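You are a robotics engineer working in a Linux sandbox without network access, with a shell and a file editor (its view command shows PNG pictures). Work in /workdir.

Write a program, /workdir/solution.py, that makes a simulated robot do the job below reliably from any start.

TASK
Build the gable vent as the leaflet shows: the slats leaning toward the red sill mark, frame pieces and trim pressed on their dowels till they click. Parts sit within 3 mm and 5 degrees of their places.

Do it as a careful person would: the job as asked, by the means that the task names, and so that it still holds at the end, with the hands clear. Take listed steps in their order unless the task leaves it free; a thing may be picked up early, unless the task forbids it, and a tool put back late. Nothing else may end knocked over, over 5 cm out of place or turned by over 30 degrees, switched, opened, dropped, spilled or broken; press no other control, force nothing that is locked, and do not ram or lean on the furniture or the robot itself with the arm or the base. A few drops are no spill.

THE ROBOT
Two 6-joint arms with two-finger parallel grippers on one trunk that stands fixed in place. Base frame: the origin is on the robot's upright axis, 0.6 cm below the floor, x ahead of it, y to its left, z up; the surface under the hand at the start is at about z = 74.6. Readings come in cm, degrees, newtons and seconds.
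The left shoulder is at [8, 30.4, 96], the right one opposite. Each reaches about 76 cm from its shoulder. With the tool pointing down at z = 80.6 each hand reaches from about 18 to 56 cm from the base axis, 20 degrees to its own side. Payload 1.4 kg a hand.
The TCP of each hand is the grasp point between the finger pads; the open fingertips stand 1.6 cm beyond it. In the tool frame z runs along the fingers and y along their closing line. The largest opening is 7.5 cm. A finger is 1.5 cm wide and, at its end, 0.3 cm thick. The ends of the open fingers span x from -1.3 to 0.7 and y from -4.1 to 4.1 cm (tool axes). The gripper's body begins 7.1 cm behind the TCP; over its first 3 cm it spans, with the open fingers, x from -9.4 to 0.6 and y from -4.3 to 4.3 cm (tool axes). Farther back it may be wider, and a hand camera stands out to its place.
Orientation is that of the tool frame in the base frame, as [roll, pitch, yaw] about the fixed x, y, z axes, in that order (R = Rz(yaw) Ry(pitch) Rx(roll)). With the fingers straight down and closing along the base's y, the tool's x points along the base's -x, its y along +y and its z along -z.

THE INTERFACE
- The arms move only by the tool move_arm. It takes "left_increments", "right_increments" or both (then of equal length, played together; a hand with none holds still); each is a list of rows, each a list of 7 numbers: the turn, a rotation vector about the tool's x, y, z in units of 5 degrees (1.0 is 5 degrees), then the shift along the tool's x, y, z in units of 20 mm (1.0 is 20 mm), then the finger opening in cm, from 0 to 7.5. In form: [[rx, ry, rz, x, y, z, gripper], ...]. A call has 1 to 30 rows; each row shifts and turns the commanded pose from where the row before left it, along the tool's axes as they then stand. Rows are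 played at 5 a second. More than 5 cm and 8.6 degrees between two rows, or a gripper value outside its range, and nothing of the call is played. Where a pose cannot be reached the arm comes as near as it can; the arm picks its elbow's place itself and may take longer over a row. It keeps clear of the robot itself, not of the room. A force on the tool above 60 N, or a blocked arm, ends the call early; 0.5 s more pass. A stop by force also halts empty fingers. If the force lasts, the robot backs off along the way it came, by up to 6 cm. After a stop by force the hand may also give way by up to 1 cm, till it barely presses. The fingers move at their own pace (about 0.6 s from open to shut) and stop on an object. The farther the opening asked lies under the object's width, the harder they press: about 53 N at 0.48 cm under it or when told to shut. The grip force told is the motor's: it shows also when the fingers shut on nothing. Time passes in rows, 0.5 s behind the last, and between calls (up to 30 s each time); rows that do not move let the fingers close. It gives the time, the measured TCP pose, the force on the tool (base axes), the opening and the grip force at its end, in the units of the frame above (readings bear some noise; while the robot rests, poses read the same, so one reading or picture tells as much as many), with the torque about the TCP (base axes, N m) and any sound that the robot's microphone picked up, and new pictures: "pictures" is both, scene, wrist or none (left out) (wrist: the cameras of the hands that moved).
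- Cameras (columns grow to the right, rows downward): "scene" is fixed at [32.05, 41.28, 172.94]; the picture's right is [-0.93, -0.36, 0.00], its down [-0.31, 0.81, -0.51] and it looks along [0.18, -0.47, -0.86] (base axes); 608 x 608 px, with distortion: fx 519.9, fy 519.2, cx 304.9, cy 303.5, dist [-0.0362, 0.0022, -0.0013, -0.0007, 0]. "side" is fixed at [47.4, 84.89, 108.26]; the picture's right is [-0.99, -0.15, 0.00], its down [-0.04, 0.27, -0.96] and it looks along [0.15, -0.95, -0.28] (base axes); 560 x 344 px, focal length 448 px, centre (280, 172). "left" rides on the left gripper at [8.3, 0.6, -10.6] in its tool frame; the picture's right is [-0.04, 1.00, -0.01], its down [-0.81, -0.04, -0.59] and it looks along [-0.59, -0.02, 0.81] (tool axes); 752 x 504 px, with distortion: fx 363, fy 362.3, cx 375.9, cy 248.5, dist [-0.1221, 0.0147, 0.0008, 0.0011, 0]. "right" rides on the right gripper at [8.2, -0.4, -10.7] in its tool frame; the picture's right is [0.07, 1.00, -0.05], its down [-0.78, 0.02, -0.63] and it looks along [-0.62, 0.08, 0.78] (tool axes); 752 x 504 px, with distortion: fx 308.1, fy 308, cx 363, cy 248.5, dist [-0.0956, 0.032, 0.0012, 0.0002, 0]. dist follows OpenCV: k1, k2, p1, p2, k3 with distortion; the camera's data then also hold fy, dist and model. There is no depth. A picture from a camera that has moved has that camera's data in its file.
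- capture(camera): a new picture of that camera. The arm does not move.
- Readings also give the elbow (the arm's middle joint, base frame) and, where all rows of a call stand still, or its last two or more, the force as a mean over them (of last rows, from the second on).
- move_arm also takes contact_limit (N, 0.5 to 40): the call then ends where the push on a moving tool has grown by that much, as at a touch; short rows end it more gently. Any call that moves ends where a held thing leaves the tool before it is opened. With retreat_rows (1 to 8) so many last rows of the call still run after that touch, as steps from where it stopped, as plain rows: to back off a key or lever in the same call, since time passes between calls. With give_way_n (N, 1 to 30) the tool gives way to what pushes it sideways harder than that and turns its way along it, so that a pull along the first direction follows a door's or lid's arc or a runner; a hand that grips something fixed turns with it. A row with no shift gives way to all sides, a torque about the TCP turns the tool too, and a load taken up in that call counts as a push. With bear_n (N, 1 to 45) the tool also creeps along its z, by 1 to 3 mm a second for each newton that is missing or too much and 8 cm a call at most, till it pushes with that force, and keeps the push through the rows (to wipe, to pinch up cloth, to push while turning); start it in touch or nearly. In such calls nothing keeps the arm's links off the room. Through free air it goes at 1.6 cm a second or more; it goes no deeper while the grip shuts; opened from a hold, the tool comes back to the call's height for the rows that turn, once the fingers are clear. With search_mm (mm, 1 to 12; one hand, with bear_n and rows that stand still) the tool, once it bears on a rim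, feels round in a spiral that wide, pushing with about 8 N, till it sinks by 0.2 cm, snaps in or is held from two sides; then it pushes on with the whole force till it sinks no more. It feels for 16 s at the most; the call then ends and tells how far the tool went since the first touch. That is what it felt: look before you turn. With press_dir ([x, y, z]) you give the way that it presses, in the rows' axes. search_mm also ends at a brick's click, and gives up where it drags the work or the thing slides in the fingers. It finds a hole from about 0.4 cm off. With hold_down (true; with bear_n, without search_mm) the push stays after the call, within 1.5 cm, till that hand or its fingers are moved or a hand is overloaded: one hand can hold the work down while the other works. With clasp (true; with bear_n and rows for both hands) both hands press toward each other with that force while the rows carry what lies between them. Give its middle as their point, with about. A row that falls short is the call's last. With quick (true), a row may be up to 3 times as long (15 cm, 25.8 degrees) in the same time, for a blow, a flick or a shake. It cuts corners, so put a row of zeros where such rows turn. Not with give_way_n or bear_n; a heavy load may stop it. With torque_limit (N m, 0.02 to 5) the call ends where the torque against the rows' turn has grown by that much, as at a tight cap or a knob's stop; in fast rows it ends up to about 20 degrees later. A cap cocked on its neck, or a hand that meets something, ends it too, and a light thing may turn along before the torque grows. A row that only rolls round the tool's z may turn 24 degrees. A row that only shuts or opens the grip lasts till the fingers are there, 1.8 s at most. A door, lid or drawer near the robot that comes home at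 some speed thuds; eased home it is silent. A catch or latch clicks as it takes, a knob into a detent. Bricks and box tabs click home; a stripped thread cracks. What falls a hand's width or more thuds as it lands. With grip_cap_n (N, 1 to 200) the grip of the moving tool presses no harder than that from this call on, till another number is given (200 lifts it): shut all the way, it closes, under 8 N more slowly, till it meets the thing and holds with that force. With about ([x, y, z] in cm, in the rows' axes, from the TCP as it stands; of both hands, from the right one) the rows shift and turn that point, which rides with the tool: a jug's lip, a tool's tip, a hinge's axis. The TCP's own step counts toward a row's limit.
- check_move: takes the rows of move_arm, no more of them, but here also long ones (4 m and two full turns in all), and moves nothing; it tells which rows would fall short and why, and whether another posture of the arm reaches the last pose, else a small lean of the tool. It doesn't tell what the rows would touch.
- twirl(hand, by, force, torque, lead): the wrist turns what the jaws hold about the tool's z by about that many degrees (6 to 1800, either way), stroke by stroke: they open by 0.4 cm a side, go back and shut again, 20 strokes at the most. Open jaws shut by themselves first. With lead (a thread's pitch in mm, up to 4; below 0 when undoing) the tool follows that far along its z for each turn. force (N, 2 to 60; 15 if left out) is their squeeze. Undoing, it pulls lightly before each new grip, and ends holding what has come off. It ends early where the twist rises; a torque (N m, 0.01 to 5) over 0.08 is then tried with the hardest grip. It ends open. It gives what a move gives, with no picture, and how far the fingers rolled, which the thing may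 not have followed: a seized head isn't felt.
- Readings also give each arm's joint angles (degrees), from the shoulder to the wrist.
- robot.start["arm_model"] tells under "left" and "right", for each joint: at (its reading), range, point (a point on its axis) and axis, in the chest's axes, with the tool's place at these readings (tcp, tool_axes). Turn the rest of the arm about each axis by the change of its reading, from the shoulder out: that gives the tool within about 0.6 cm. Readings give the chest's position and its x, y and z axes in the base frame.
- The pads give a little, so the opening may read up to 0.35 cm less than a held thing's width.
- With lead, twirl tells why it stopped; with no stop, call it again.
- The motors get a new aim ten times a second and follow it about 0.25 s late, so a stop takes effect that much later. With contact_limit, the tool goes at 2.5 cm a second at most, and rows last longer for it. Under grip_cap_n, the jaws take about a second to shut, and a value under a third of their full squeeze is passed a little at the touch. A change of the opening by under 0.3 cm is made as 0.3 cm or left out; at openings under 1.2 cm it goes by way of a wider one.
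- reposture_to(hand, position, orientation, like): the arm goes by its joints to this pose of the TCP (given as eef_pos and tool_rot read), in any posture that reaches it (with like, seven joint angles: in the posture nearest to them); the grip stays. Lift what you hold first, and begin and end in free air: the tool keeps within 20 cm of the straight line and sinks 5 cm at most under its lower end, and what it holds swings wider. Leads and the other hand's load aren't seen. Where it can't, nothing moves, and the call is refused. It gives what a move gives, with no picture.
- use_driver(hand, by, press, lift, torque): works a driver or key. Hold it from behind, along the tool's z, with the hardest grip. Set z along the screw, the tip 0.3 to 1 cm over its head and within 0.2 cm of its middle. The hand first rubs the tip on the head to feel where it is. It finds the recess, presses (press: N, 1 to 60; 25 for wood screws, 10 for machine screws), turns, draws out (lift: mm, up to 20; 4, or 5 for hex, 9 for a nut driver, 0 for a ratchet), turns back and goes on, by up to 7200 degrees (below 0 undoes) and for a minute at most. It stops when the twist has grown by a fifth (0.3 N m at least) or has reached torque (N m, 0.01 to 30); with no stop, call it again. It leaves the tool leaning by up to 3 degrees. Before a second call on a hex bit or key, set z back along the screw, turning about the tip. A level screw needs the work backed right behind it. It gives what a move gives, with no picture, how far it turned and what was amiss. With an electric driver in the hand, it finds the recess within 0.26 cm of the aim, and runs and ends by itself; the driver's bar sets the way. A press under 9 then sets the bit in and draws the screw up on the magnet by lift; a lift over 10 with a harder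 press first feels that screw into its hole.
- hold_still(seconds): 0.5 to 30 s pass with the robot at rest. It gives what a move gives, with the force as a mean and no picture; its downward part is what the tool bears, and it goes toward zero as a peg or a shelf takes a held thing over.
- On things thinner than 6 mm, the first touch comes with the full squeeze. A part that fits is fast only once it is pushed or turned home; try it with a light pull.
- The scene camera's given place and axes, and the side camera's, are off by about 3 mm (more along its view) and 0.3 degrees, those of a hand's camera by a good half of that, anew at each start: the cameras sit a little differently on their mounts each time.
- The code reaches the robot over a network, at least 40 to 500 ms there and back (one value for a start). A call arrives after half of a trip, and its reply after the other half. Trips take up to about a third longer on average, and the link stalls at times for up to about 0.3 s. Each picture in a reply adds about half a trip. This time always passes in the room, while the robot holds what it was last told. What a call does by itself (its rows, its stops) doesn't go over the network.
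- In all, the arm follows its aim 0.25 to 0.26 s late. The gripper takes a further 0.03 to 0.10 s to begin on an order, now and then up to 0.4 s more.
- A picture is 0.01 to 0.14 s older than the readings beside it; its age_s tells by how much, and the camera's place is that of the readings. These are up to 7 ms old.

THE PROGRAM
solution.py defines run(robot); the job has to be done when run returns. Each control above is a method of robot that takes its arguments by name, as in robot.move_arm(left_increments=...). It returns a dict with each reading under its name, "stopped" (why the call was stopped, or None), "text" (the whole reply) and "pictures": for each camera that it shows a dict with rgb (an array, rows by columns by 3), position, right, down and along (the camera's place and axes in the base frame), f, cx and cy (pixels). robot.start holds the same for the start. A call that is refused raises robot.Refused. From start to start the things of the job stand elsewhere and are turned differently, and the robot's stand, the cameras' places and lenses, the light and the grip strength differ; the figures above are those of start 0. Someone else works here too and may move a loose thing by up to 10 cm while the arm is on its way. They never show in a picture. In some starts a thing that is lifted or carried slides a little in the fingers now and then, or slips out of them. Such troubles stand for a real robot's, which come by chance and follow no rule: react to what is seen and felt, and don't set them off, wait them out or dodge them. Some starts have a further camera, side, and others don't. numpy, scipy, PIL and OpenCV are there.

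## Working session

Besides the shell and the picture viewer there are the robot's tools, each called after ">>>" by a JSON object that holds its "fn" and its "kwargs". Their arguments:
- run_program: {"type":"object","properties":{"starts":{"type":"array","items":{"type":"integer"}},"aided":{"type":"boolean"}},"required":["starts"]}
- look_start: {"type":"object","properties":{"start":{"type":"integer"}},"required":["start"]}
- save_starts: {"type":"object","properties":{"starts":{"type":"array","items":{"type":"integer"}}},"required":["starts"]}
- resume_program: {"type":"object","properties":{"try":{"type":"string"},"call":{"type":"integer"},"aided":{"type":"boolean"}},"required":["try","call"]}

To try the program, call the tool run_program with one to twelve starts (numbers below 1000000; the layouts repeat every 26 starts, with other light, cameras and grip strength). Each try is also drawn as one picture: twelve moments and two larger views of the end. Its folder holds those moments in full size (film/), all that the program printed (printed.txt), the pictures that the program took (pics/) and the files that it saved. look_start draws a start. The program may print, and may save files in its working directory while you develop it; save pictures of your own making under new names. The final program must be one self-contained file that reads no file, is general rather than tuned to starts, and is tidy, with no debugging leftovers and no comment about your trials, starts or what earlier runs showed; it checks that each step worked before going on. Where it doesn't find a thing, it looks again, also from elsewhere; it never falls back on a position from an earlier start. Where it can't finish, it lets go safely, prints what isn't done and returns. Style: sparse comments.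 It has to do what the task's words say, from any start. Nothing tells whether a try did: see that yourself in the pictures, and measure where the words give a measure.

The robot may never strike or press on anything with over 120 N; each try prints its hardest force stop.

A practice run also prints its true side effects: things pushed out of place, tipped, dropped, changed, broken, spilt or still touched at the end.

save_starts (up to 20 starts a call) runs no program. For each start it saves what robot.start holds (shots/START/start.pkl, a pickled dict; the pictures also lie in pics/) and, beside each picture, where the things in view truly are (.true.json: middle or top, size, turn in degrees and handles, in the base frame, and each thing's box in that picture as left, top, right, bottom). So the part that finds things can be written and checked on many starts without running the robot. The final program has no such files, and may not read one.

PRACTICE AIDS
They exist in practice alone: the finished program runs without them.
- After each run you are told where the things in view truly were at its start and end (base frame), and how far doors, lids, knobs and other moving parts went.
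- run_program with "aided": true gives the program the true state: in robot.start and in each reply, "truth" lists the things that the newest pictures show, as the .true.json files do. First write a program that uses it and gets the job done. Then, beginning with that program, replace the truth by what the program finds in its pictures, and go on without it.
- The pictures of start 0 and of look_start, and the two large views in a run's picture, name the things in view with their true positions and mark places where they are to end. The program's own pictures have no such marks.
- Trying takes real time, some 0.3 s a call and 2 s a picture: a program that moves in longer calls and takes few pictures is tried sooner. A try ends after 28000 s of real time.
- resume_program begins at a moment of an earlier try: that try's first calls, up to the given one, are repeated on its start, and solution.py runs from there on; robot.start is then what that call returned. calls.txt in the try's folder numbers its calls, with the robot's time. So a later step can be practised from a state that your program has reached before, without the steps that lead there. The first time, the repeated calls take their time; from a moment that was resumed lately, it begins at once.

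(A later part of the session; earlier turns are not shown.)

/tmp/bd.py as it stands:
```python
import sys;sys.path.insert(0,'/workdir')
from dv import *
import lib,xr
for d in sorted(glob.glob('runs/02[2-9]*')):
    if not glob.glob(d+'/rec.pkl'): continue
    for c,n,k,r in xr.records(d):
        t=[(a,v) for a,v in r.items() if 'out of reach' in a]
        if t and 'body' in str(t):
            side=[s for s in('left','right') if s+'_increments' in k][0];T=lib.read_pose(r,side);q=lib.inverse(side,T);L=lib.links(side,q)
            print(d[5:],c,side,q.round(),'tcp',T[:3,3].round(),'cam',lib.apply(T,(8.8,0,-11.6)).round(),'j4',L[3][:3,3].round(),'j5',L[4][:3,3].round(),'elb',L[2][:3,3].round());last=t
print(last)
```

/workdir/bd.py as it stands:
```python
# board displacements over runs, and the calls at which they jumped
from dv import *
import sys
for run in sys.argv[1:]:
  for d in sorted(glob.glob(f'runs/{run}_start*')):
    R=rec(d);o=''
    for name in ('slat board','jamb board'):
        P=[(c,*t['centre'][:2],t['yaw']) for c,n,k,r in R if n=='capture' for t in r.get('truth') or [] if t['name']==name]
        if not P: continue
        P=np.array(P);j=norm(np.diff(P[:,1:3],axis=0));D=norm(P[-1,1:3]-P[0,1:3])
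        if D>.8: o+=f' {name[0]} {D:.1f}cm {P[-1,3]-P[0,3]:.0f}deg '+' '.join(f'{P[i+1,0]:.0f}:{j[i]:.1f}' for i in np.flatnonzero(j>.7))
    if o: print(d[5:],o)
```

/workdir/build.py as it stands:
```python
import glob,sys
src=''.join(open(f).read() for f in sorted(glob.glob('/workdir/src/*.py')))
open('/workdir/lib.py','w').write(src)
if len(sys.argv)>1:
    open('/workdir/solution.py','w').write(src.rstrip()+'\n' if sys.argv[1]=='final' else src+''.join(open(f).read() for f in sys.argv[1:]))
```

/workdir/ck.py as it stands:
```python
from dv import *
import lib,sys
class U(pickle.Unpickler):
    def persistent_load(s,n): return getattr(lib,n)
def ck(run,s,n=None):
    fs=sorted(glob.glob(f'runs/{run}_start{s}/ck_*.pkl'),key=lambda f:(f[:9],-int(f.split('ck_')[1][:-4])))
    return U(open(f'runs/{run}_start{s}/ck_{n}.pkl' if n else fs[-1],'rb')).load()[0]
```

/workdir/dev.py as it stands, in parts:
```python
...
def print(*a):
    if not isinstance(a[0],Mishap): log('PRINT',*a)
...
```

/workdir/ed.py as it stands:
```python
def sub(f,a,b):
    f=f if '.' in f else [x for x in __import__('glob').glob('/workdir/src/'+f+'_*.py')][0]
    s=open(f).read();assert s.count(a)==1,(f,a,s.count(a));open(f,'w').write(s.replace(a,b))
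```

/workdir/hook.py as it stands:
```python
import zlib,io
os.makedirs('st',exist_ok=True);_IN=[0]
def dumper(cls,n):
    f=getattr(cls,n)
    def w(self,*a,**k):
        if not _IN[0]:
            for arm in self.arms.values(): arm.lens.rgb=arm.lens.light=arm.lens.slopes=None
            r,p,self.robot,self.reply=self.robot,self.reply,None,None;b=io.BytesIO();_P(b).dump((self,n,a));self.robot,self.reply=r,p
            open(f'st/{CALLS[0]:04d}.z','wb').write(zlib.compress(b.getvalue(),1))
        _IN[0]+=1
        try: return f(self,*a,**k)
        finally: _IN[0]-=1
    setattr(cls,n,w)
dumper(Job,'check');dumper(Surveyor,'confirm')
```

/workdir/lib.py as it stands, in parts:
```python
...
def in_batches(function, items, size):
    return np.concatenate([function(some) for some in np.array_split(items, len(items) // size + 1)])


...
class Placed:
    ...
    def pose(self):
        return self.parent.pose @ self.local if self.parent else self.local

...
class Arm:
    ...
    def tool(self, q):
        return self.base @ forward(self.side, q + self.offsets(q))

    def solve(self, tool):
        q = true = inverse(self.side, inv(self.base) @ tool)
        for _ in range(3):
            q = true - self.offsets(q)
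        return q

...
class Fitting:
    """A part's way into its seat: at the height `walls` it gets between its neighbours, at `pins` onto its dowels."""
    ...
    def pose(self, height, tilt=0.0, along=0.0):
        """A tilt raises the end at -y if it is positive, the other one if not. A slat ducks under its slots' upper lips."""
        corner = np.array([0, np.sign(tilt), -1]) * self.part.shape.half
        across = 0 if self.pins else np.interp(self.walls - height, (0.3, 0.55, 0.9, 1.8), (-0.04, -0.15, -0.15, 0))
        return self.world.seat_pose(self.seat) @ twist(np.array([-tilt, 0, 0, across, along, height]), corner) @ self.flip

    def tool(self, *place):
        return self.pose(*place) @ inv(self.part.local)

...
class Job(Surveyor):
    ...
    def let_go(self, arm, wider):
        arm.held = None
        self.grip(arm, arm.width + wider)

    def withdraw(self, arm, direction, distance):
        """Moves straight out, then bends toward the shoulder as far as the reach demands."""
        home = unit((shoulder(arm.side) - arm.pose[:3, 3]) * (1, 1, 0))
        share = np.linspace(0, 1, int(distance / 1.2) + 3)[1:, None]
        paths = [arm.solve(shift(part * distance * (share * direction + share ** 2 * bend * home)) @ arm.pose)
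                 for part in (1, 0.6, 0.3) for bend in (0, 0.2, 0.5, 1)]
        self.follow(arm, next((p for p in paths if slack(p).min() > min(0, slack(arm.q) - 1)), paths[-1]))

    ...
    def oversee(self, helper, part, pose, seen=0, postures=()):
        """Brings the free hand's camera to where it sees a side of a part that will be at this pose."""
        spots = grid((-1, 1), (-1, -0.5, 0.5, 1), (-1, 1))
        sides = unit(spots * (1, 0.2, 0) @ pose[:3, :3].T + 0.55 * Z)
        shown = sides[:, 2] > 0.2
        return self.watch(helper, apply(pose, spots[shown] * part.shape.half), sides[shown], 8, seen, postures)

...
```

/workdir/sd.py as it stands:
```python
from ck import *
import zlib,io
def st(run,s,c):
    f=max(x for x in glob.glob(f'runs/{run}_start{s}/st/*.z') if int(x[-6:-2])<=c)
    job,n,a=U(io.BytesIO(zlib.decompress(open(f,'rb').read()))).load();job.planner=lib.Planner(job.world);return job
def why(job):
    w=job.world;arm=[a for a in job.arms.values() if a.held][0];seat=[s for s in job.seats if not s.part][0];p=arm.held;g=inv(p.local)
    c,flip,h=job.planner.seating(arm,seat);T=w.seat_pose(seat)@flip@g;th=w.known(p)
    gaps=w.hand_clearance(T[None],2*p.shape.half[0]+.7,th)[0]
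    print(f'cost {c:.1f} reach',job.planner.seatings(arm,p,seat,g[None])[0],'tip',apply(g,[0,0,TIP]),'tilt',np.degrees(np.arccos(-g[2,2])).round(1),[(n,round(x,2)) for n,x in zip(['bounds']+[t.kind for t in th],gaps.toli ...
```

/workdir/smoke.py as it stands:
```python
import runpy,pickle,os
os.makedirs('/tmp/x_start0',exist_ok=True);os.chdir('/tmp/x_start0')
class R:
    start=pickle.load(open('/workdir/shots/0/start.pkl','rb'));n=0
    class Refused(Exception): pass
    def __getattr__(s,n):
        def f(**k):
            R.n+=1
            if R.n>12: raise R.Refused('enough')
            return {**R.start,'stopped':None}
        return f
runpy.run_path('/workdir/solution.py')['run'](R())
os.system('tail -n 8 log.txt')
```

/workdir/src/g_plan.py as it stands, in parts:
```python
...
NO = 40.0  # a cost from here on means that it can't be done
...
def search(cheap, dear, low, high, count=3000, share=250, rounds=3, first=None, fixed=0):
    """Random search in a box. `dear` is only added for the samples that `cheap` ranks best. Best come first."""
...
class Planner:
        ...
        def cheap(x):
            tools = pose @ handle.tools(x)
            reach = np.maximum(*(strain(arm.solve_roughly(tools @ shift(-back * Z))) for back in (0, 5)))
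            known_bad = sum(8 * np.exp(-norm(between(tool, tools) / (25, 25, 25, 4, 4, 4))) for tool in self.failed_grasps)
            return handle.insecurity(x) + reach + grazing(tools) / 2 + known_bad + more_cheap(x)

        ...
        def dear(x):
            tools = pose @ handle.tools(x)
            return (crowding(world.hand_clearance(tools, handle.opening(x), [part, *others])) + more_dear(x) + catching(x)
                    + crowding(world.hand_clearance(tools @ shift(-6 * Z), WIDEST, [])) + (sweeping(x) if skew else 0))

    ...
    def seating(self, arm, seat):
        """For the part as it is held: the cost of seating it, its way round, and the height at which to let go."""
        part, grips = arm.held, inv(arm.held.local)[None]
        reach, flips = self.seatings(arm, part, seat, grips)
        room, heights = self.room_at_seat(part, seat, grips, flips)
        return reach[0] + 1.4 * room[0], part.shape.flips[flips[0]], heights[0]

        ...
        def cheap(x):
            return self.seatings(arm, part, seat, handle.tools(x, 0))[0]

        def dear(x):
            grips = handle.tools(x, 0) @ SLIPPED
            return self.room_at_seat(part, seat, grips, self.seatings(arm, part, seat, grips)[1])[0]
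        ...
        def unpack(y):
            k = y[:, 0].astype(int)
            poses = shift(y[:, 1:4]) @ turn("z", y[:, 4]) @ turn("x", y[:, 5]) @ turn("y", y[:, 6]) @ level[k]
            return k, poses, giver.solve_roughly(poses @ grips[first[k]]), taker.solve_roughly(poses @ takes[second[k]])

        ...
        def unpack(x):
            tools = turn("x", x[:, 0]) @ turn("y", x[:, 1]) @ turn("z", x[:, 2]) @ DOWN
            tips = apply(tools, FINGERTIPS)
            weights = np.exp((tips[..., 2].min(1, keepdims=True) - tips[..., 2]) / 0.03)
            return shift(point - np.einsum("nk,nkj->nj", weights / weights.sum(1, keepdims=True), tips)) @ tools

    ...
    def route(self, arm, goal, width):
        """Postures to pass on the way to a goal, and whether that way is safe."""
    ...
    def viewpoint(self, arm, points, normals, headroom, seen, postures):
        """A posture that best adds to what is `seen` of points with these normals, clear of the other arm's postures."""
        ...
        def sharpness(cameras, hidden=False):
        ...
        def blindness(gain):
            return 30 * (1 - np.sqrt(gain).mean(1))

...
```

```bash
cd /workdir && ls runs/040_start171/st | tr '\n' ' ' | cut -c1-900; cat > /tmp/q.py <<'EOF'
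from sd import *
import time
job=st('040',171,507);w=job.world;P=job.planner
arm=job.arms['right'];helper=job.arms['left'];seat=[s for s in job.seats if not s.part][0];part=arm.held
_,flip,rel=P.seating(arm,seat);F=lib.Fitting(w,seat,part,flip)
print(seat.name,arm.q.round(0),arm.pose[:3,3].round(1),helper.q.round(0))
postures=[arm.solve(F.tool(h)) for h in (F.top,-1)]
s0=lib.search
def s1(cheap,dear,*a,**k):
    x,c=s0(cheap,dear,*a,**k);print(' search',c[0].round(1),cheap(x[:1]).round(1),dear(x[:1]).round(1),x[0].round(0));return x,c
lib.search=s1
def watch(a,points,normals,head,seen=0,postures=()):
    q,g=P.viewpoint(a,points,normals,head,seen,postures)
    print(None if q is None else (q.round(0),np.round(g,2),P.route(a,q,7.5)[1]))
job.watch=watch
for k in range(4): job.oversee(helper,part,F.pose(F.top),0,postures)
EOF
python3 - < /tmp/q.py; grep -ac "see . SL0/0\|see . RA0/0\|see . SH0/0\|see . LO0/0" runs/040*/log.txt
```

```text
0042.z 0053.z 0058.z 0066.z 0070.z 0074.z 0083.z 0088.z 0093.z 0102.z 0114.z 0119.z 0124.z 0131.z 0136.z 0147.z 0151.z 0155.z 0164.z 0170.z 0174.z 0184.z 0189.z 0194.z 0201.z 0205.z 0213.z 0218.z 0224.z 0231.z 0238.z 0243.z 0248.z 0256.z 0260.z 0269.z 0274.z 0279.z 0288.z 0297.z 0302.z 0307.z 0315.z 0320.z 0342.z 0349.z 0354.z 0359.z 0369.z 0374.z 0377.z 0382.z 0405.z 0415.z 0420.z 0426.z 0435.z 0440.z 0443.z 0448.z 0457.z 0462.z 0467.z 0476.z 0481.z 0484.z 0489.z 0500.z 0504.z 0509.z 0516.z 0523.z 0532.z 0538.z 0547.z 0552.z 0561.z 0566.z 0573.z 0577.z 0582.z 0590.z 0597.z 0606.z 0612.z 0623.z 0629.z 0636.z 0642.z 0651.z 0667.z 0672.z 0679.z 0688.z 0693.z 0696.z 0701.z 0725.z 0751.z 0776.z 0788.z 0815.z 0825.z 0829.z 0833.z 0843.z 0848.z 0854.z 0870.z 0875.z 0878.z 0883.z 0891.z 0895.z 0899.z 0911.z 0916.z 0922.z 0933.z 0938.z 0943.z 0950.z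 0955.z 0963.z 0968.z 0973.z 0980.z 0985.z 0990
slat 2 [ 51.  67. -56.  -7. -44. -42.] [42.8 -0.1 86. ] [ 21. -35.  20. -45.  -0.  -0.]
 search 51.1 [5.4] [45.6] [ 49.  41.  23.  73.  -1. -15.]
None
 search 48.7 [3.9] [44.8] [ 84.  71.  22.  92. -10. -14.]
None
 search 49.0 [4.3] [44.7] [ 93.  68.  23.  89. -10. -25.]
None
 search 48.4 [4.] [44.4] [ 71.  66.  23.  79.  -5. -23.]
None
runs/040_start157/log.txt:6
runs/040_start159/log.txt:6
runs/040_start160/log.txt:6
runs/040_start161/log.txt:6
runs/040_start162/log.txt:3
runs/040_start168/log.txt:6
runs/040_start171/log.txt:17
runs/040_start174/log.txt:6
runs/040_start178/log.txt:6
runs/040_start181/log.txt:6
```

```bash
cd /workdir && cat > /tmp/e.py <<'EOF'
from ed import sub
sub('g', """np.r_[costs, cost[best] + dear(x[best])]""", """np.r_[costs, cost[best] + in_batches(dear, x[best], 300)]""")
sub('g', """        x, costs = search(cheap, dear, (-180, 15, 15, -180, -12, -25), (180, 90, 48, 180, 12, 25), count=9000, share=100)
        cameras, q = unpack(x[:1])
        gain = sharpness(cameras, True)
        return (q[0], gain[0]) if costs[0] < NO + blindness(gain) else (None, seen)
""", """        for count, share in ((9000, 100), (20000, 1200)):
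            x, costs = search(cheap, dear, (-180, 15, 15, -180, -12, -25), (180, 90, 48, 180, 12, 25), count, share)
            cameras, q = unpack(x[:1])
            gain = sharpness(cameras, True)
            if costs[0] < 12 + blindness(gain):
                break
        return (q[0], gain[0]) if costs[0] < NO + blindness(gain) else (None, seen)
""")
EOF
python3 - < /tmp/e.py && python3 build.py dev.py hook.py && time python3 - < /tmp/q.py
```

```text
slat 2 [ 51.  67. -56.  -7. -44. -42.] [42.8 -0.1 86. ] [ 21. -35.  20. -45.  -0.  -0.]
 search 51.1 [5.4] [45.6] [ 49.  41.  23.  73.  -1. -15.]
 search 24.2 [15.8] [8.3] [-145.   72.   33. -138.    5.  -25.]
(array([-16.,  49., -44., -29., -41., 101.]), array([0.  , 0.  , 0.24, 0.  , 0.31, 0.41, 0.31, 0.41]), np.True_)
 search 49.5 [3.7] [45.8] [ 90.  68.  21.  86. -10. -22.]
 search 26.6 [22.2] [4.5] [-28.  46.  45.   3.  -1.  25.]
(array([-20., -31.,  38., -29., -28.,  86.]), array([0.15, 0.18, 0.12, 0.14, 0.  , 0.  , 0.  , 0.  ]), np.True_)
 search 47.9 [3.5] [44.5] [ 80.  59.  23.  79.  -5. -25.]
 search 26.3 [21.3] [5.] [-24.  47.  45.  14. -10.  24.]
(array([-29., -30.,  29., -24., -11.,  91.]), array([0.18, 0.21, 0.14, 0.16, 0.  , 0.  , 0.  , 0.  ]), np.True_)
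 search 48.5 [3.1] [45.4] [ 58.  47.  20.  81.   1. -17.]
 search 26.2 [20.8] [5.4] [-23.  49.  45.   9.  -9.  25.]
(array([-30., -30.,  28., -23., -14.,  98.]), array([0.19, 0.23, 0.16, 0.18, 0.  , 0.  , 0.  , 0.  ]), np.True_)
real	0m4.513s
user	0m4.106s
sys	0m0.316s
```

```bash
cd /workdir; grep -n "for count, share" src/g_plan.py; awk '$1>=658 && $1<=735' runs/040_start168/log.txt | grep -av " settle\| check " | cut -c1-150 | head -48; echo; awk '$1>=795 && $1<=862' runs/040_start160/log.txt | grep -av " settle\| check " | cut -c1-150 | head -40
```

```text
524:        for count, share in ((9000, 100), (20000, 1200)):
658  see l LO0/0 
658  see r lo81/193 fr41/93 bo60/116 LO74/119 [ 0.15 -0.1  -0.   -0.    0.   -0.01]
658 truth ([41.9, -9.3, 80.2], -82.0, 0) ([40.8, -0.7, 74.5], -82.0, 0)
658 CHECKPOINT head trim
658 fill >head trim
658  fetch >head trim
658   close_on short trim@[ 35 -43  75] G(r c14.8 [  0.8  -0.3 -28.4   0.7   1.2   0.    0. ])
662    see r bo71/102 fr61/29 SH89/120 
662    see s bo74/109 fr50/17 SH63/25 [ 0.07  0.07  0.02  0.01 -0.02  0.  ]
666   lift R G(r c14.8 [  0.8  -0.3 -28.4   0.7   1.2   0.    0. ])
667    came_along R
667  get_ready R >head trim
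670   see r fr66/47 SH83/77 
670   see s bo74/109 fr43/21 SH61/15 [ 0.16  0.3  -0.2  -0.06 -0.06  0.01]
670   seating 8.9 rel 0.0
670  mount R >head trim
676   see l lo66/112 SH64/48 
676   see r lo75/137 SH68/77 [ 0.2  -0.45  0.01  0.01 -0.03 -0.07]
676   offs [0.19 0.16 4.  ] [0.19 0.16 4.15]
680   see l lo67/108 SH67/67 
680   see r lo76/141 bo71/108 SH66/77 [ 0.66  0.07 -0.03  0.   -0.01  0.01]
685   felt [-0.11 -0.19  1.21] [-0.08 -0.19  0.92]
689   see l lo67/105 SH61/73 
689   see r lo78/115 SH74/77 [-0.77 -0.21  0.04  0.    0.01 -0.01]
689   offs [ 0.14 -0.14  1.55] [ 0.18 -0.15  1.22]
695   see l lo69/112 SH62/69 
695   see r lo71/104 sl45/73 SH73/77 [ 0.16 -0.06  0.03  0.   -0.   -0.02]
701   felt [0.03 0.09 0.  ] [ 0.05  0.09 -0.05]
705   see l SH59/73 
705   see r lo77/120 sl43/90 SH81/77 [-0.3   0.98  0.01 -0.01  0.01  0.07]
705   offs [ 0.04 -0.05  0.4 ] [ 0.06 -0.06  0.19]
710  see l lo68/107 SH48/110 
710  see r lo68/147 bo75/116 SH51/116 [ 2.66 -0.72  0.    0.    0.    1.41]
710  press   
714   see l lo76/130 fr50/36 SH54/143 [ 0.  0. -0.  0. -0.  0.]
714   MISHAP the head trim has left its place
714 survey 
717  see s bo73/109 fr27/20 
720  see l lo80/179 sh32/117 
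723  see l fr65/153 lo84/156 sh35/132 
727  see r lo75/197 lo82/139 sh19/112 fr47/51 
730  see r lo76/120 fr66/84 sh42/57 
731  take_stock 
731   see s bo74/109 fr34/18 
731   see l lo76/195 lo62/103 ra9/87 fr15/56 
731   see l lo84/156 fr66/153 ra19/100 
731   see r lo74/198 lo78/152 ra17/75 fr49/54 
731   see r lo76/120 fr66/84 ra8/35 

795  see l SH0/0 
795  see r lo83/145 fr80/81 bo75/104 SH74/146 [-0.    0.05  0.   -0.03  0.    0.03]
795 truth ([39.3, -13.2, 81.7], 170.0, 0) ([41.3, -1.5, 76.1], 170.0, 0)
795 CHECKPOINT sill trim
795 fill >sill trim
795  fetch >sill trim
795   close_on short trim@[ 66 -41  76] G(r c12.1 [ -0.2  -0.2 -38.2   0.9   1.2   0.   -0.2])
799    see r bo56/186 SH84/100 
799    see s fr32/13 SH51/16 [ 0.05 -0.4  -0.05  0.03  0.01 -0.  ]
802   lift R G(r c12.1 [ -0.2  -0.2 -38.2   0.9   1.2   0.   -0.2])
803    came_along R
803  get_ready R >sill trim
806   see r bo59/164 SH73/84 
806   see s fr31/13 SH65/16 [ 0.11  0.2   0.06  0.03 -0.02 -0.03]
806   seating 6.2 rel 0.0
806  mount R >sill trim
812   see l fr33/102 SH60/57 
812   see r lo84/136 le15/54 fr31/36 bo64/132 SH75/84 [ 0.07 -0.16  0.07  0.01  0.01  0.  ]
812   offs [ 0.2  -0.19  4.01] [ 0.14 -0.19  3.99]
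817   see l fr38/103 SH62/74 
817   see r lo79/137 le12/48 fr21/22 bo63/163 SH76/84 [ 0.09 -0.01 -0.    0.    0.01 -0.  ]
820   felt [ 0.22 -0.08  1.  ] [ 0.2  -0.08  0.96]
824   see l fr40/103 SH61/76 
824   see r lo80/128 le13/51 fr12/17 bo56/191 SH77/71 [ 0.08  0.06 -0.01  0.    0.02  0.  ]
824   offs [ 0.37 -0.04  1.37] [ 0.32 -0.04  1.3 ]
829   see l fr40/102 SH54/75 
829   see r lo83/129 le18/55 fr18/26 bo62/204 SH79/84 [-0.02 -0.04 -0.02 -0.   -0.   -0.  ]
831   felt [0.02 0.09 0.07] [-0.01  0.09  0.04]
835   see l fr40/105 SH58/71 
835   see r lo69/139 lo24/89 le14/47 fr8/15 bo53/195 SH83/44 [-0.06  0.22 -0.06  0.   -0.04 -0.01]
835   back_out R 
835    felt [ 0.07 -0.16  0.25] [ 0.04 -0.16  0.14]
837    came_along R frame@[42 -2 76]
840     see r lo86/137 le14/57 fr32/51 bo69/125 
840     see s fr64/52 bo66/130 
840   MISHAP the frame has moved
840 survey 
844  see s fr62/52 
847  see l lo77/133 fr53/64 bo65/113 bo45/69 
850  see l lo82/154 lo74/122 sh82/108 fr48/35 bo70/160 
```

```bash
cd /workdir; ./ov 040 168 3 0.62 695l 705l 705r 710l 710r 714l; cp v/m.png v/m1.png; awk '$1>=731 && $1<=745' runs/040_start168/log.txt | grep -a "found\|close_on\|truth" | cut -c1-150; sed -n '700,712p' runs/040_start168/calls.txt | cut -c1-160
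```

```text
731   found short trim@[52  1 81] 0.00 [ 0.23 -0.05  0.97]
731   close_on short trim@[52  1 81] G(l c7.8 [ -0.6   0.4 -28.2   1.4   1.3   0.6   0. ])
700 1312.0 s move_arm
701 1314.2 s move_arm
702 1315.5 s move_arm
703 1316.9 s hold_still
704 1317.1 s capture
705 1317.5 s capture
706 1319.5 s move_arm
707 1321.8 s move_arm
708 1323.2 s hold_still
709 1323.4 s capture
710 1323.8 s capture
711 1330.3 s move_arm
712 1333.7 s move_arm
```

View /workdir/v/m1.png

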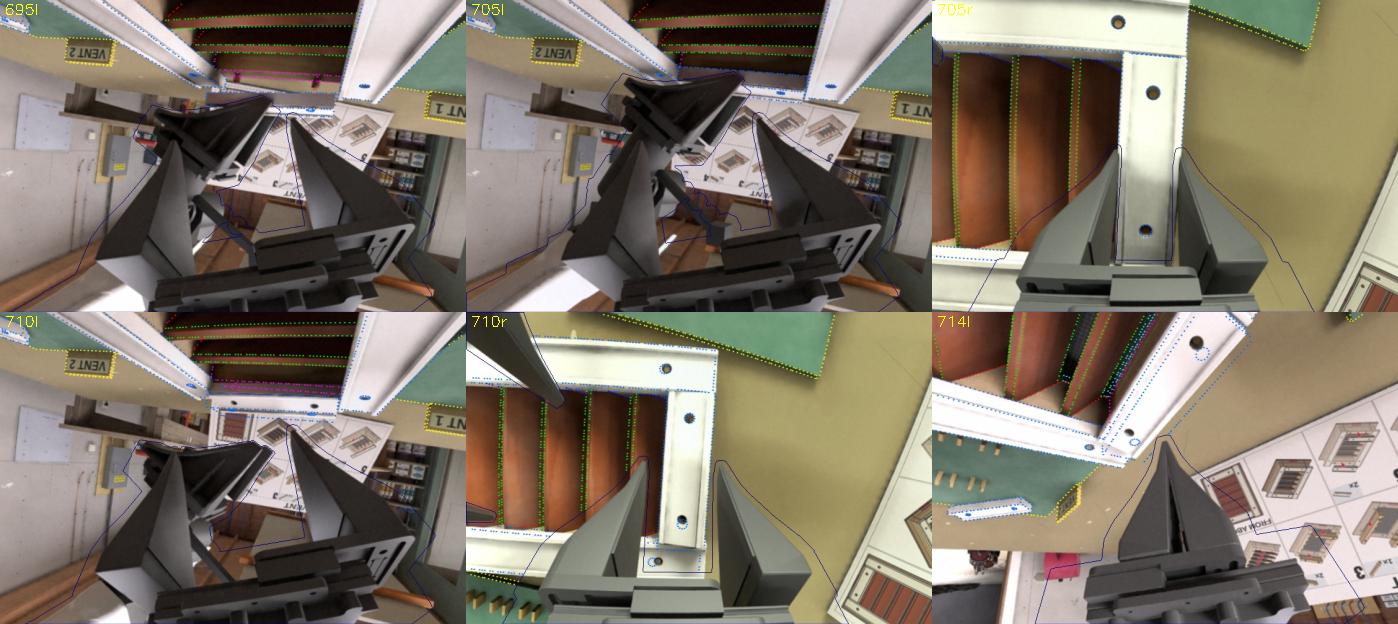

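```bash
cd /workdir && cat > /tmp/e.py <<'EOF'
from ed import sub
sub('j', """        self.let_go(arm, 0.8)
        self.withdraw(arm, fitting.up, 7)""", """        self.let_go(arm, 1.6 if fitting.pins else 0.8)
        self.withdraw(arm, fitting.up, 7)""")
EOF
python3 - < /tmp/e.py; python3 bd.py 030 031 032 033 034 035 036 037 038 040 2>&1 | cut -c1-150; for d in runs/0[23]*_start15 runs/0[23]*_start41 runs/0[23]*_start67; do echo $d; grep -a "close_on rail@\[ 69" $d/log.txt | cut -c1-120; done
```

```text
030_start31  j 13.0cm 0deg 369:0.9 466:2.0 551:3.1 662:3.1 921:3.8
030_start32  s 2.0cm 5deg 66:2.1 j 2.9cm -2deg 66:1.8 110:1.1
030_start38  s 1.9cm 4deg 52:1.9
033_start57  j 2.9cm -5deg 75:2.6 182:1.2
033_start64  s 1.5cm 3deg 56:1.5
033_start79  s 4.4cm -1deg 754:4.2
035_start58  s 2.7cm 6deg 58:2.7 j 2.1cm 0deg 58:2.1
035_start61  j 2.5cm 5deg 61:2.5
036_start74  s 24.8cm -25deg 56:1.7 745:1.1 750:27.6 j 15.1cm -28deg 770:14.8
037_start74  s 6.5cm 4deg 12:1.2 51:6.5
038_start74  s 1.5cm 0deg 16:1.5
040_start171  s 3.9cm -4deg 271:3.7
runs/027_start15
260   close_on rail@[ 69 -34  78] G(r c7.6 [ -0.9  -0.1   1.8   2.3   1.    0.8 -21.8])
runs/030_start41
runs/033_start67
265   close_on rail@[ 69 -34  78] G(r c10.0 [ 0.9 -1.2 -4.5  2.3  1.   0.  24.2])
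```

```bash
cd /workdir; python3 build.py dev.py hook.py && python3 smoke.py | tail -2
```

```text
 12 PRINT Not done: left jamb, right jamb, head rail, sill rail, slat 5, slat 4, slat 3, slat 2, slat 1, left trim, right trim, head trim, sill trim
 12 END 1s 2cpu MB 148
```

>>> {"fn": "run_program", "kwargs": {"starts": [188,214,240,197,186,184,189,182,191,201], "aided": true}}

```text
start 188: the program ran to its end; ended at 2172 s after 997 calls; force stops 0; side effects: none; picture: runs/041_start188/film.png
truly, at the start (base frame, cm): screened back frame middle [53.4, 0.6, 75.9], turned 95.0 degrees; cedar slat middle [35.4, -26.5, 78.3], turned 97.0 degrees; cedar slat middle [39.1, -26.0, 78.3], turned 97.0 degrees; cedar slat middle [42.9, -25.5, 78.3], turned 97.0 degrees; cedar slat middle [46.6, -25.1, 78.3], turned 97.0 degrees; cedar slat middle [50.4, -24.6, 78.3], turned 97.0 degrees; left jamb middle [42.7, 18.1, 78.7], turned -93.0 degrees; right jamb middle [43.2, 23.5, 78.7], turned -85.0 degrees; frame rail middle [54.6, -25.4, 78.7], turned -81.0 degrees; frame rail middle [58.2, -23.2, 78.7], turned 104.0 degrees; long trim middle [42.5, 40.4, 76.5], turned 94.0 degrees; long trim middle [42.3, 32.0, 76.5], turned -87.0 degrees; short trim middle [51.8, -41.5, 76.5], turned -20.0 degrees; short trim middle [66.8, -34.9, 76.4], turned -7.0 degrees; jamb board middle [43.8, 29.7, 77.2], turned -86.0 degrees; slat board middle [49.6, -29.5, 77.2], turned -83.0 degrees
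truly, at the end (base frame, cm): screened back frame middle [40.3, 2.0, 75.9], turned 93.0 degrees; cedar slat middle [31.7, 1.6, 78.4], turned 93.0 degrees; cedar slat middle [36.0, 1.9, 78.4], turned 93.0 degrees; cedar slat middle [40.3, 2.1, 78.4], turned 93.0 degrees; cedar slat middle [44.5, 2.3, 78.4], turned 93.0 degrees; cedar slat middle [48.8, 2.5, 78.4], turned 93.0 degrees; left jamb middle [40.7, -6.5, 79.0], turned 93.0 degrees; right jamb middle [39.9, 10.6, 79.0], turned 93.0 degrees; frame rail middle [27.9, 1.4, 79.0], turned -87.0 degrees; frame rail middle [52.7, 2.6, 79.0], turned 93.0 degrees; long trim middle [39.9, 10.9, 81.7], turned 93.0 degrees; long trim middle [40.7, -6.8, 81.7], turned 93.0 degrees; short trim middle [27.9, 1.4, 81.7], turned 93.0 degrees; short trim middle [52.7, 2.6, 81.7], turned 92.0 degrees; jamb board middle [43.8, 29.9, 77.2], turned -86.0 degrees

start 214: the program ran to its end; ended at 2344 s after 1109 calls; force stops 0; side effects: none; picture: runs/041_start214/film.png
truly, at the start (base frame, cm): screened back frame middle [53.4, 0.6, 75.9], turned 95.0 degrees; cedar slat middle [35.4, -26.5, 78.3], turned 97.0 degrees; cedar slat middle [39.1, -26.0, 78.3], turned 97.0 degrees; cedar slat middle [42.9, -25.5, 78.3], turned 97.0 degrees; cedar slat middle [46.6, -25.1, 78.3], turned 97.0 degrees; cedar slat middle [50.4, -24.6, 78.3], turned 97.0 degrees; left jamb middle [42.7, 18.1, 78.7], turned -93.0 degrees; right jamb middle [43.2, 23.5, 78.7], turned -85.0 degrees; frame rail middle [54.6, -25.4, 78.7], turned -81.0 degrees; frame rail middle [58.2, -23.2, 78.7], turned 104.0 degrees; long trim middle [42.5, 40.4, 76.5], turned 94.0 degrees; long trim middle [42.3, 32.0, 76.5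], turned -87.0 degrees; short trim middle [51.8, -41.5, 76.5], turned -20.0 degrees; short trim middle [66.8, -34.9, 76.4], turned -7.0 degrees; jamb board middle [43.8, 29.7, 77.2], turned -86.0 degrees; slat board middle [49.6, -29.5, 77.2], turned -83.0 degrees
truly, at the end (base frame, cm): screened back frame middle [39.2, -0.5, 75.9], turned 109.0 degrees; cedar slat middle [31.0, -3.3, 78.4], turned 109.0 degrees; cedar slat middle [35.1, -1.8, 78.4], turned 109.0 degrees; cedar slat middle [39.1, -0.4, 78.4], turned 109.0 degrees; cedar slat middle [43.2, 0.9, 78.4], turned 109.0 degrees; cedar slat middle [47.2, 2.4, 78.4], turned 109.0 degrees; left jamb middle [42.0, -8.5, 79.0], turned 109.0 degrees; right jamb middle [36.3, 7.6, 79.0], turned 109.0 degrees; frame rail middle [27.4, -4.6, 79.0], turned -71.0 degrees; frame rail middle [50.9, 3.7, 79.0], turned -70.0 degrees; long trim middle [36.2, 7.9, 81.7], turned 109.0 degrees; long trim middle [42.1, -8.8, 81.7], turned 109.0 degrees; short trim middle [27.4, -4.6, 81.7], turned 109.0 degrees; short trim middle [50.9, 3.7, 81.7], turned 109.0 degrees; jamb board middle [43.8, 29.7, 77.2], turned -86.0 degrees

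start 240: the program ran to its end; ended at 2456 s after 1071 calls; force stops 0; side effects: none; picture: runs/041_start240/film.png
truly, at the start (base frame, cm): screened back frame middle [53.4, 0.6, 75.9], turned 95.0 degrees; cedar slat middle [35.4, -26.5, 78.3], turned 97.0 degrees; cedar slat middle [39.1, -26.0, 78.3], turned 97.0 degrees; cedar slat middle [42.9, -25.5, 78.3], turned 97.0 degrees; cedar slat middle [46.6, -25.1, 78.3], turned 97.0 degrees; cedar slat middle [50.4, -24.6, 78.3], turned 97.0 degrees; left jamb middle [42.7, 18.1, 78.7], turned -93.0 degrees; right jamb middle [43.2, 23.5, 78.7], turned -85.0 degrees; frame rail middle [54.6, -25.4, 78.7], turned -81.0 degrees; frame rail middle [58.2, -23.2, 78.7], turned 104.0 degrees; long trim middle [42.5, 40.4, 76.5], turned 94.0 degrees; long trim middle [42.3, 32.0, 76.5], turned -87.0 degrees; short trim middle [51.8, -41.5, 76.5], turned -20.0 degrees; short trim middle [66.8, -34.9, 76.4], turned -7.0 degrees; jamb board middle [43.8, 29.7, 77.2], turned -86.0 degrees; slat board middle [49.6, -29.5, 77.2], turned -83.0 degrees
truly, at the end (base frame, cm): screened back frame middle [39.8, -0.7, 75.9], turned 89.0 degrees; cedar slat middle [31.2, -0.6, 78.4], turned 89.0 degrees; cedar slat middle [35.5, -0.6, 78.4], turned 89.0 degrees; cedar slat middle [39.8, -0.6, 78.4], turned -91.0 degrees; cedar slat middle [44.1, -0.8, 78.4], turned 89.0 degrees; cedar slat middle [48.3, -0.8, 78.4], turned 89.0 degrees; left jamb middle [39.7, -9.2, 79.0], turned 89.0 degrees; right jamb middle [39.9, 7.9, 79.0], turned 89.0 degrees; frame rail middle [27.4, -0.6, 79.0], turned -90.0 degrees; frame rail middle [52.2, -0.8, 79.0], turned -91.0 degrees; long trim middle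 [39.9, 8.2, 81.7], turned 89.0 degrees; long trim middle [39.7, -9.5, 81.7], turned 89.0 degrees; short trim middle [27.4, -0.6, 81.7], turned 89.0 degrees; short trim middle [52.2, -0.8, 81.7], turned 90.0 degrees; jamb board middle [43.8, 29.7, 77.2], turned -86.0 degrees

start 197: the program ran to its end; ended at 1454 s after 796 calls; force stops 0; side effects: none; picture: runs/041_start197/film.png
truly, at the start (base frame, cm): screened back frame middle [61.4, -8.8, 75.8], turned 179.0 degrees; cedar slat middle [41.1, -36.1, 78.2], turned 92.0 degrees; cedar slat middle [44.8, -36.0, 78.2], turned 92.0 degrees; cedar slat middle [48.5, -35.9, 78.2], turned 92.0 degrees; cedar slat middle [52.3, -37.7, 78.2], turned 91.0 degrees; cedar slat middle [56.0, -35.7, 78.2], turned 92.0 degrees; left jamb middle [49.4, 12.5, 78.6], turned -89.0 degrees; right jamb middle [50.0, 20.4, 78.6], turned 96.0 degrees; frame rail middle [61.4, -33.9, 78.6], turned 102.0 degrees; frame rail middle [69.0, -33.7, 78.6], turned -104.0 degrees; long trim middle [58.7, 37.6, 76.4], turned -68.0 degrees; long trim middle [47.1, 27.2, 76.4], turned -93.0 degrees; short trim middle [48.1, -49.8, 76.4], turned 179.0 degrees; short trim middle [71.6, -49.1, 76.3], turned 162.0 degrees; jamb board middle [51.5, 24.8, 77.2], turned -90.0 degrees; slat board middle [54.8, -40.4, 77.2], turned -89.0 degrees
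truly, at the end (base frame, cm): screened back frame middle [43.0, -10.5, 75.8], turned 179.0 degrees; cedar slat middle [43.0, -18.9, 78.2], turned 179.0 degrees; cedar slat middle [43.0, -14.7, 78.2], turned 179.0 degrees; cedar slat middle [43.1, -10.5, 78.2], turned 179.0 degrees; cedar slat middle [43.0, -6.3, 78.2], turned 179.0 degrees; cedar slat middle [43.1, -2.0, 78.2], turned 179.0 degrees; left jamb middle [51.5, -10.6, 78.9], turned 179.0 degrees; right jamb middle [34.6, -10.3, 78.9], turned 179.0 degrees; frame rail middle [42.9, -22.7, 78.9], turned -1.0 degrees; frame rail middle [43.2, 1.8, 78.9], turned 179.0 degrees; long trim middle [34.3, -10.3, 81.6], turned 179.0 degrees; long trim middle [51.8, -10.6, 81.6], turned 179.0 degrees; short trim middle [42.9, -22.7, 81.6], turned 179.0 degrees; short trim middle [43.2, 1.8, 81.6], turned -1.0 degrees; slat board middle [55.1, -40.5, 77.2], turned -89.0 degrees; jamb board middle [51.5, 24.8, 77.2], turned -90.0 degrees

start 186: the program ran to its end; ended at 1500 s after 816 calls; force stops 0; side effects: none; picture: runs/041_start186/film.png
truly, at the start (base frame, cm): screened back frame middle [64.6, -2.6, 76.1], turned 172.0 degrees; cedar slat middle [34.1, -28.3, 78.4], turned 90.0 degrees; cedar slat middle [37.7, -28.3, 78.4], turned 90.0 degrees; cedar slat middle [41.4, -28.3, 78.4], turned 90.0 degrees; cedar slat middle [43.5, -30.5, 78.4], turned 91.0 degrees; cedar slat middle [48.6, -28.2, 78.4], turned 90.0 degrees; left jamb middle [52.4, 25.3, 78.7], turned 91.0 degrees; right jamb middle [52.8, 18.5, 78.7], turned 81.0 degrees; frame rail middle [33.2, -44.8, 76.8], turned 67.0 degrees; frame rail middle [65.3, -25.0, 76.5], turned 1.0 degrees; long trim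 middle [60.5, 42.5, 76.4], turned 60.0 degrees; long trim middle [54.8, 31.3, 76.6], turned 90.0 degrees; short trim middle [44.7, -44.4, 76.6], turned 177.0 degrees; short trim middle [65.9, -41.1, 76.3], turned -12.0 degrees; slat board middle [47.3, -32.8, 77.4], turned -90.0 degrees; jamb board middle [55.0, 27.8, 77.4], turned -95.0 degrees
truly, at the end (base frame, cm): screened back frame middle [40.7, -0.8, 76.1], turned 172.0 degrees; cedar slat middle [40.1, -4.9, 78.4], turned -8.0 degrees; cedar slat middle [40.6, -0.8, 78.4], turned 172.0 degrees; cedar slat middle [41.8, 7.3, 78.4], turned 172.0 degrees; cedar slat middle [41.2, 3.3, 78.4], turned 172.0 degrees; cedar slat middle [39.5, -8.9, 78.4], turned -8.0 degrees; left jamb middle [48.8, -1.9, 79.0], turned 172.0 degrees; right jamb middle [32.6, 0.4, 79.0], turned 172.0 degrees; frame rail middle [39.1, -12.6, 79.0], turned 172.0 degrees; frame rail middle [42.4, 11.0, 79.0], turned -8.0 degrees; long trim middle [32.3, 0.4, 81.7], turned -8.0 degrees; long trim middle [49.1, -1.9, 81.7], turned -8.0 degrees; short trim middle [39.1, -12.6, 81.7], turned 172.0 degrees; short trim middle [42.4, 11.0, 81.7], turned -8.0 degrees; slat board middle [47.3, -32.8, 77.4], turned -90.0 degrees

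start 184: the program ran to its end; ended at 1360 s after 726 calls; force stops 0; side effects: none; picture: runs/041_start184/film.png
truly, at the start (base frame, cm): screened back frame middle [50.3, 6.9, 76.0], turned -6.0 degrees; cedar slat middle [34.6, -23.8, 78.2], turned 98.0 degrees; cedar slat middle [38.1, -23.3, 78.2], turned 98.0 degrees; cedar slat middle [41.6, -22.8, 78.2], turned -82.0 degrees; cedar slat middle [45.1, -22.4, 78.2], turned 98.0 degrees; cedar slat middle [48.5, -21.9, 78.2], turned 98.0 degrees; left jamb middle [31.7, 32.6, 76.9], turned -158.0 degrees; right jamb middle [37.2, 26.8, 78.6], turned 97.0 degrees; frame rail middle [51.9, -21.6, 78.6], turned 94.0 degrees; frame rail middle [56.6, -19.5, 78.6], turned 98.0 degrees; long trim middle [40.2, 45.8, 76.5], turned 88.0 degrees; long trim middle [38.2, 39.6, 76.5], turned 91.0 degrees; short trim middle [38.7, -39.3, 76.5], turned 38.0 degrees; short trim middle [68.4, -32.5, 76.1], turned -177.0 degrees; jamb board middle [38.8, 36.3, 77.2], turned -89.0 degrees; slat board middle [47.9, -26.5, 77.2], turned -82.0 degrees
truly, at the end (base frame, cm): screened back frame middle [36.2, 6.4, 76.0], turned 0.0 degrees; cedar slat middle [36.3, 14.3, 78.3], turned 0.0 degrees; cedar slat middle [36.2, 10.3, 78.3], turned 0.0 degrees; cedar slat middle [36.3, 6.4, 78.3], turned -180.0 degrees; cedar slat middle [36.2, 2.4, 78.3], turned 0.0 degrees; cedar slat middle [36.2, -1.6, 78.3], turned -180.0 degrees; left jamb middle [28.3, 6.4, 78.9], turned 0.0 degrees; right jamb middle [44.2, 6.4, 78.9], turned 0.0 degrees; frame rail middle [36.2, 17.9, 78.9], turned -180.0 degrees; frame rail middle [36.2, -5.2, 78.9], turned 180.0 degrees; long trim middle [44.5, 6.4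, 81.4], turned 0.0 degrees; long trim middle [28.0, 6.4, 81.4], turned 0.0 degrees; short trim middle [36.2, 17.9, 81.4], turned 180.0 degrees; short trim middle [36.2, -5.2, 81.4], turned -180.0 degrees; jamb board middle [38.8, 36.3, 77.2], turned -89.0 degrees; slat board middle [47.8, -26.5, 77.2], turned -82.0 degrees

start 189: the program ran to its end; ended at 1212 s after 757 calls; force stops 0; side effects: none; picture: runs/041_start189/film.png
truly, at the start (base frame, cm): screened back frame middle [64.0, -12.7, 74.9], turned 0.0 degrees; cedar slat middle [35.5, -37.9, 77.3], turned 80.0 degrees; cedar slat middle [39.2, -38.5, 77.3], turned 81.0 degrees; cedar slat middle [43.0, -39.0, 77.3], turned 81.0 degrees; cedar slat middle [46.7, -39.6, 77.3], turned 81.0 degrees; cedar slat middle [50.4, -40.2, 77.3], turned 81.0 degrees; left jamb middle [50.6, 15.5, 77.6], turned 87.0 degrees; right jamb middle [53.3, 8.4, 77.6], turned -89.0 degrees; frame rail middle [53.8, -39.2, 77.6], turned 77.0 degrees; frame rail middle [60.8, -40.9, 77.6], turned -87.0 degrees; long trim middle [47.9, 29.6, 75.4], turned -87.0 degrees; long trim middle [52.1, 22.2, 75.4], turned 87.0 degrees; short trim middle [34.5, -52.4, 75.4], turned -176.0 degrees; short trim middle [52.0, -56.4, 75.4], turned 170.0 degrees; slat board middle [48.3, -44.7, 76.2], turned -99.0 degrees; jamb board middle [53.6, 19.6, 76.2], turned -90.0 degrees
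truly, at the end (base frame, cm): screened back frame middle [42.1, -12.0, 74.9], turned -7.0 degrees; cedar slat middle [43.1, -3.5, 77.3], turned 173.0 degrees; cedar slat middle [42.5, -7.8, 77.3], turned 173.0 degrees; cedar slat middle [42.0, -12.0, 77.3], turned 173.0 degrees; cedar slat middle [41.7, -16.2, 77.3], turned 173.0 degrees; cedar slat middle [41.1, -20.4, 77.3], turned -7.0 degrees; left jamb middle [33.6, -11.0, 78.0], turned -6.0 degrees; right jamb middle [50.5, -13.0, 78.0], turned -6.0 degrees; frame rail middle [43.5, 0.3, 78.0], turned -7.0 degrees; frame rail middle [40.6, -24.3, 78.0], turned 174.0 degrees; long trim middle [33.3, -11.0, 80.7], turned 174.0 degrees; long trim middle [50.8, -13.0, 80.7], turned -7.0 degrees; short trim middle [43.5, 0.3, 80.7], turned 174.0 degrees; short trim middle [40.6, -24.3, 80.7], turned 174.0 degrees; slat board middle [48.2, -44.7, 76.2], turned -99.0 degrees

start 182: the program ran to its end; ended at 1274 s after 709 calls; force stops 0; side effects: none; picture: runs/041_start182/film.png
truly, at the start (base frame, cm): screened back frame middle [58.8, -15.1, 75.6], turned -94.0 degrees; cedar slat middle [32.6, -37.7, 77.9], turned 98.0 degrees; cedar slat middle [36.8, -36.8, 77.9], turned 90.0 degrees; cedar slat middle [40.3, -36.8, 77.9], turned 90.0 degrees; cedar slat middle [43.9, -36.8, 77.9], turned 90.0 degrees; cedar slat middle [47.4, -36.8, 77.9], turned 90.0 degrees; left jamb middle [47.8, 17.9, 78.2], turned 84.0 degrees; right jamb middle [51.5, 8.0, 78.2], turned -102.0 degrees; frame rail middle [51.9, -36.8, 78.2], turned -99.0 degrees; frame rail middle [58.8, -35.8, 78.2], turned 82.0 degrees; long trim middle [55.6, 30.6, 76.1], turned -91.0 degrees; long trim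 middle [49.3, 24.3, 76.1], turned 82.0 degrees; short trim middle [34.7, -50.7, 76.1], turned 12.0 degrees; short trim middle [61.3, -52.7, 76.1], turned 104.0 degrees; slat board middle [46.1, -41.3, 76.9], turned -90.0 degrees; jamb board middle [48.6, 20.4, 76.9], turned -97.0 degrees
truly, at the end (base frame, cm): screened back frame middle [43.1, -12.1, 75.6], turned -94.0 degrees; cedar slat middle [51.1, -12.7, 77.9], turned -94.0 degrees; cedar slat middle [47.1, -12.4, 77.9], turned -94.0 degrees; cedar slat middle [43.1, -12.1, 77.9], turned -94.0 degrees; cedar slat middle [39.1, -11.7, 77.9], turned -94.0 degrees; cedar slat middle [35.1, -11.6, 77.9], turned 86.0 degrees; left jamb middle [43.7, -4.1, 78.5], turned -94.0 degrees; right jamb middle [42.5, -20.1, 78.5], turned -94.0 degrees; frame rail middle [54.7, -13.0, 78.5], turned 86.0 degrees; frame rail middle [31.4, -11.3, 78.5], turned 86.0 degrees; long trim middle [43.7, -3.9, 81.1], turned -94.0 degrees; long trim middle [42.5, -20.4, 81.1], turned -94.0 degrees; short trim middle [54.7, -13.0, 81.1], turned -94.0 degrees; short trim middle [31.4, -11.3, 81.1], turned -94.0 degrees; slat board middle [46.0, -41.3, 76.9], turned -90.0 degrees

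start 191: the program ran to its end; ended at 1496 s after 805 calls; force stops 0; side effects: none; picture: runs/041_start191/film.png
truly, at the start (base frame, cm): screened back frame middle [54.2, 0.6, 75.1], turned -87.0 degrees; cedar slat middle [33.3, -26.0, 77.5], turned 84.0 degrees; cedar slat middle [36.9, -26.3, 77.5], turned 84.0 degrees; cedar slat middle [40.6, -26.7, 77.5], turned -96.0 degrees; cedar slat middle [44.0, -29.6, 77.5], turned 84.0 degrees; cedar slat middle [47.9, -27.5, 77.5], turned 84.0 degrees; left jamb middle [42.6, 26.5, 77.8], turned 83.0 degrees; right jamb middle [37.2, 19.5, 77.8], turned -90.0 degrees; frame rail middle [51.8, -28.9, 77.8], turned 96.0 degrees; frame rail middle [58.9, -18.6, 75.6], turned -148.0 degrees; long trim middle [43.2, 41.7, 75.6], turned 68.0 degrees; long trim middle [42.6, 32.1, 75.6], turned 81.0 degrees; short trim middle [37.2, -42.8, 75.6], turned 97.0 degrees; short trim middle [51.1, -44.0, 75.6], turned 83.0 degrees; jamb board middle [44.5, 29.0, 76.4], turned -91.0 degrees; slat board middle [46.1, -32.0, 76.4], turned -96.0 degrees
truly, at the end (base frame, cm): screened back frame middle [41.8, -2.0, 75.1], turned -110.0 degrees; cedar slat middle [49.6, -4.9, 77.5], turned 70.0 degrees; cedar slat middle [45.7, -3.4, 77.5], turned 70.0 degrees; cedar slat middle [41.8, -2.0, 77.5], turned -110.0 degrees; cedar slat middle [37.8, -0.5, 77.5], turned 70.0 degrees; cedar slat middle [33.9, 0.9, 77.5], turned -110.0 degrees; left jamb middle [44.7, 5.9, 78.1], turned -110.0 degrees; right jamb middle [38.9, -9.8, 78.1], turned -110.0 degrees; frame rail middle [53.1, -6.2, 78.1], turned 70.0 degrees; frame rail middle [30.4, 2.3, 78.1], turned 70.0 degrees; long trim middle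 [44.8, 6.1, 80.8], turned 70.0 degrees; long trim middle [38.8, -10.1, 80.8], turned 70.0 degrees; short trim middle [53.1, -6.2, 80.8], turned -110.0 degrees; short trim middle [30.4, 2.3, 80.8], turned 70.0 degrees; slat board middle [46.1, -32.0, 76.4], turned -96.0 degrees; jamb board middle [44.5, 29.0, 76.4], turned -91.0 degrees

start 201: the program ran to its end; ended at 1194 s after 704 calls; force stops 0; side effects: none; picture: runs/041_start201/film.png
truly, at the start (base frame, cm): screened back frame middle [50.5, -4.0, 75.0], turned -107.0 degrees; cedar slat middle [25.1, -27.9, 77.3], turned 85.0 degrees; cedar slat middle [28.7, -28.2, 77.3], turned 85.0 degrees; cedar slat middle [31.7, -29.5, 77.3], turned 92.0 degrees; cedar slat middle [36.0, -28.9, 77.3], turned 85.0 degrees; cedar slat middle [39.6, -29.2, 77.3], turned 85.0 degrees; left jamb middle [48.4, 22.6, 77.6], turned 93.0 degrees; right jamb middle [49.5, 16.5, 77.6], turned 91.0 degrees; frame rail middle [45.6, -28.1, 77.6], turned -96.0 degrees; frame rail middle [55.1, -30.0, 76.8], turned 82.0 degrees; long trim middle [49.4, 38.9, 75.5], turned -96.0 degrees; long trim middle [47.2, 33.5, 75.5], turned -97.0 degrees; short trim middle [32.7, -49.5, 75.2], turned -95.0 degrees; short trim middle [51.1, -45.2, 75.5], turned 171.0 degrees; jamb board middle [48.1, 28.0, 76.2], turned -90.0 degrees; slat board middle [37.9, -33.7, 76.2], turned -95.0 degrees
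truly, at the end (base frame, cm): screened back frame middle [40.7, -3.0, 75.0], turned -113.0 degrees; cedar slat middle [40.7, -3.1, 77.3], turned 67.0 degrees; cedar slat middle [33.1, 0.1, 77.3], turned 67.0 degrees; cedar slat middle [37.0, -1.4, 77.3], turned -113.0 degrees; cedar slat middle [44.5, -4.7, 77.3], turned 67.0 degrees; cedar slat middle [48.3, -6.3, 77.3], turned 67.0 degrees; left jamb middle [44.0, 4.5, 77.9], turned -113.0 degrees; right jamb middle [37.4, -10.6, 77.9], turned -113.0 degrees; frame rail middle [51.7, -7.8, 77.9], turned -113.0 degrees; frame rail middle [29.7, 1.7, 77.9], turned 66.0 degrees; long trim middle [37.3, -10.9, 80.6], turned -113.0 degrees; long trim middle [44.1, 4.8, 80.6], turned -113.0 degrees; short trim middle [51.7, -7.8, 80.6], turned 67.0 degrees; short trim middle [29.7, 1.7, 80.6], turned -113.0 degrees; slat board middle [37.7, -33.6, 76.3], turned -95.0 degrees; jamb board middle [48.2, 27.9, 76.3], turned -91.0 degrees
```

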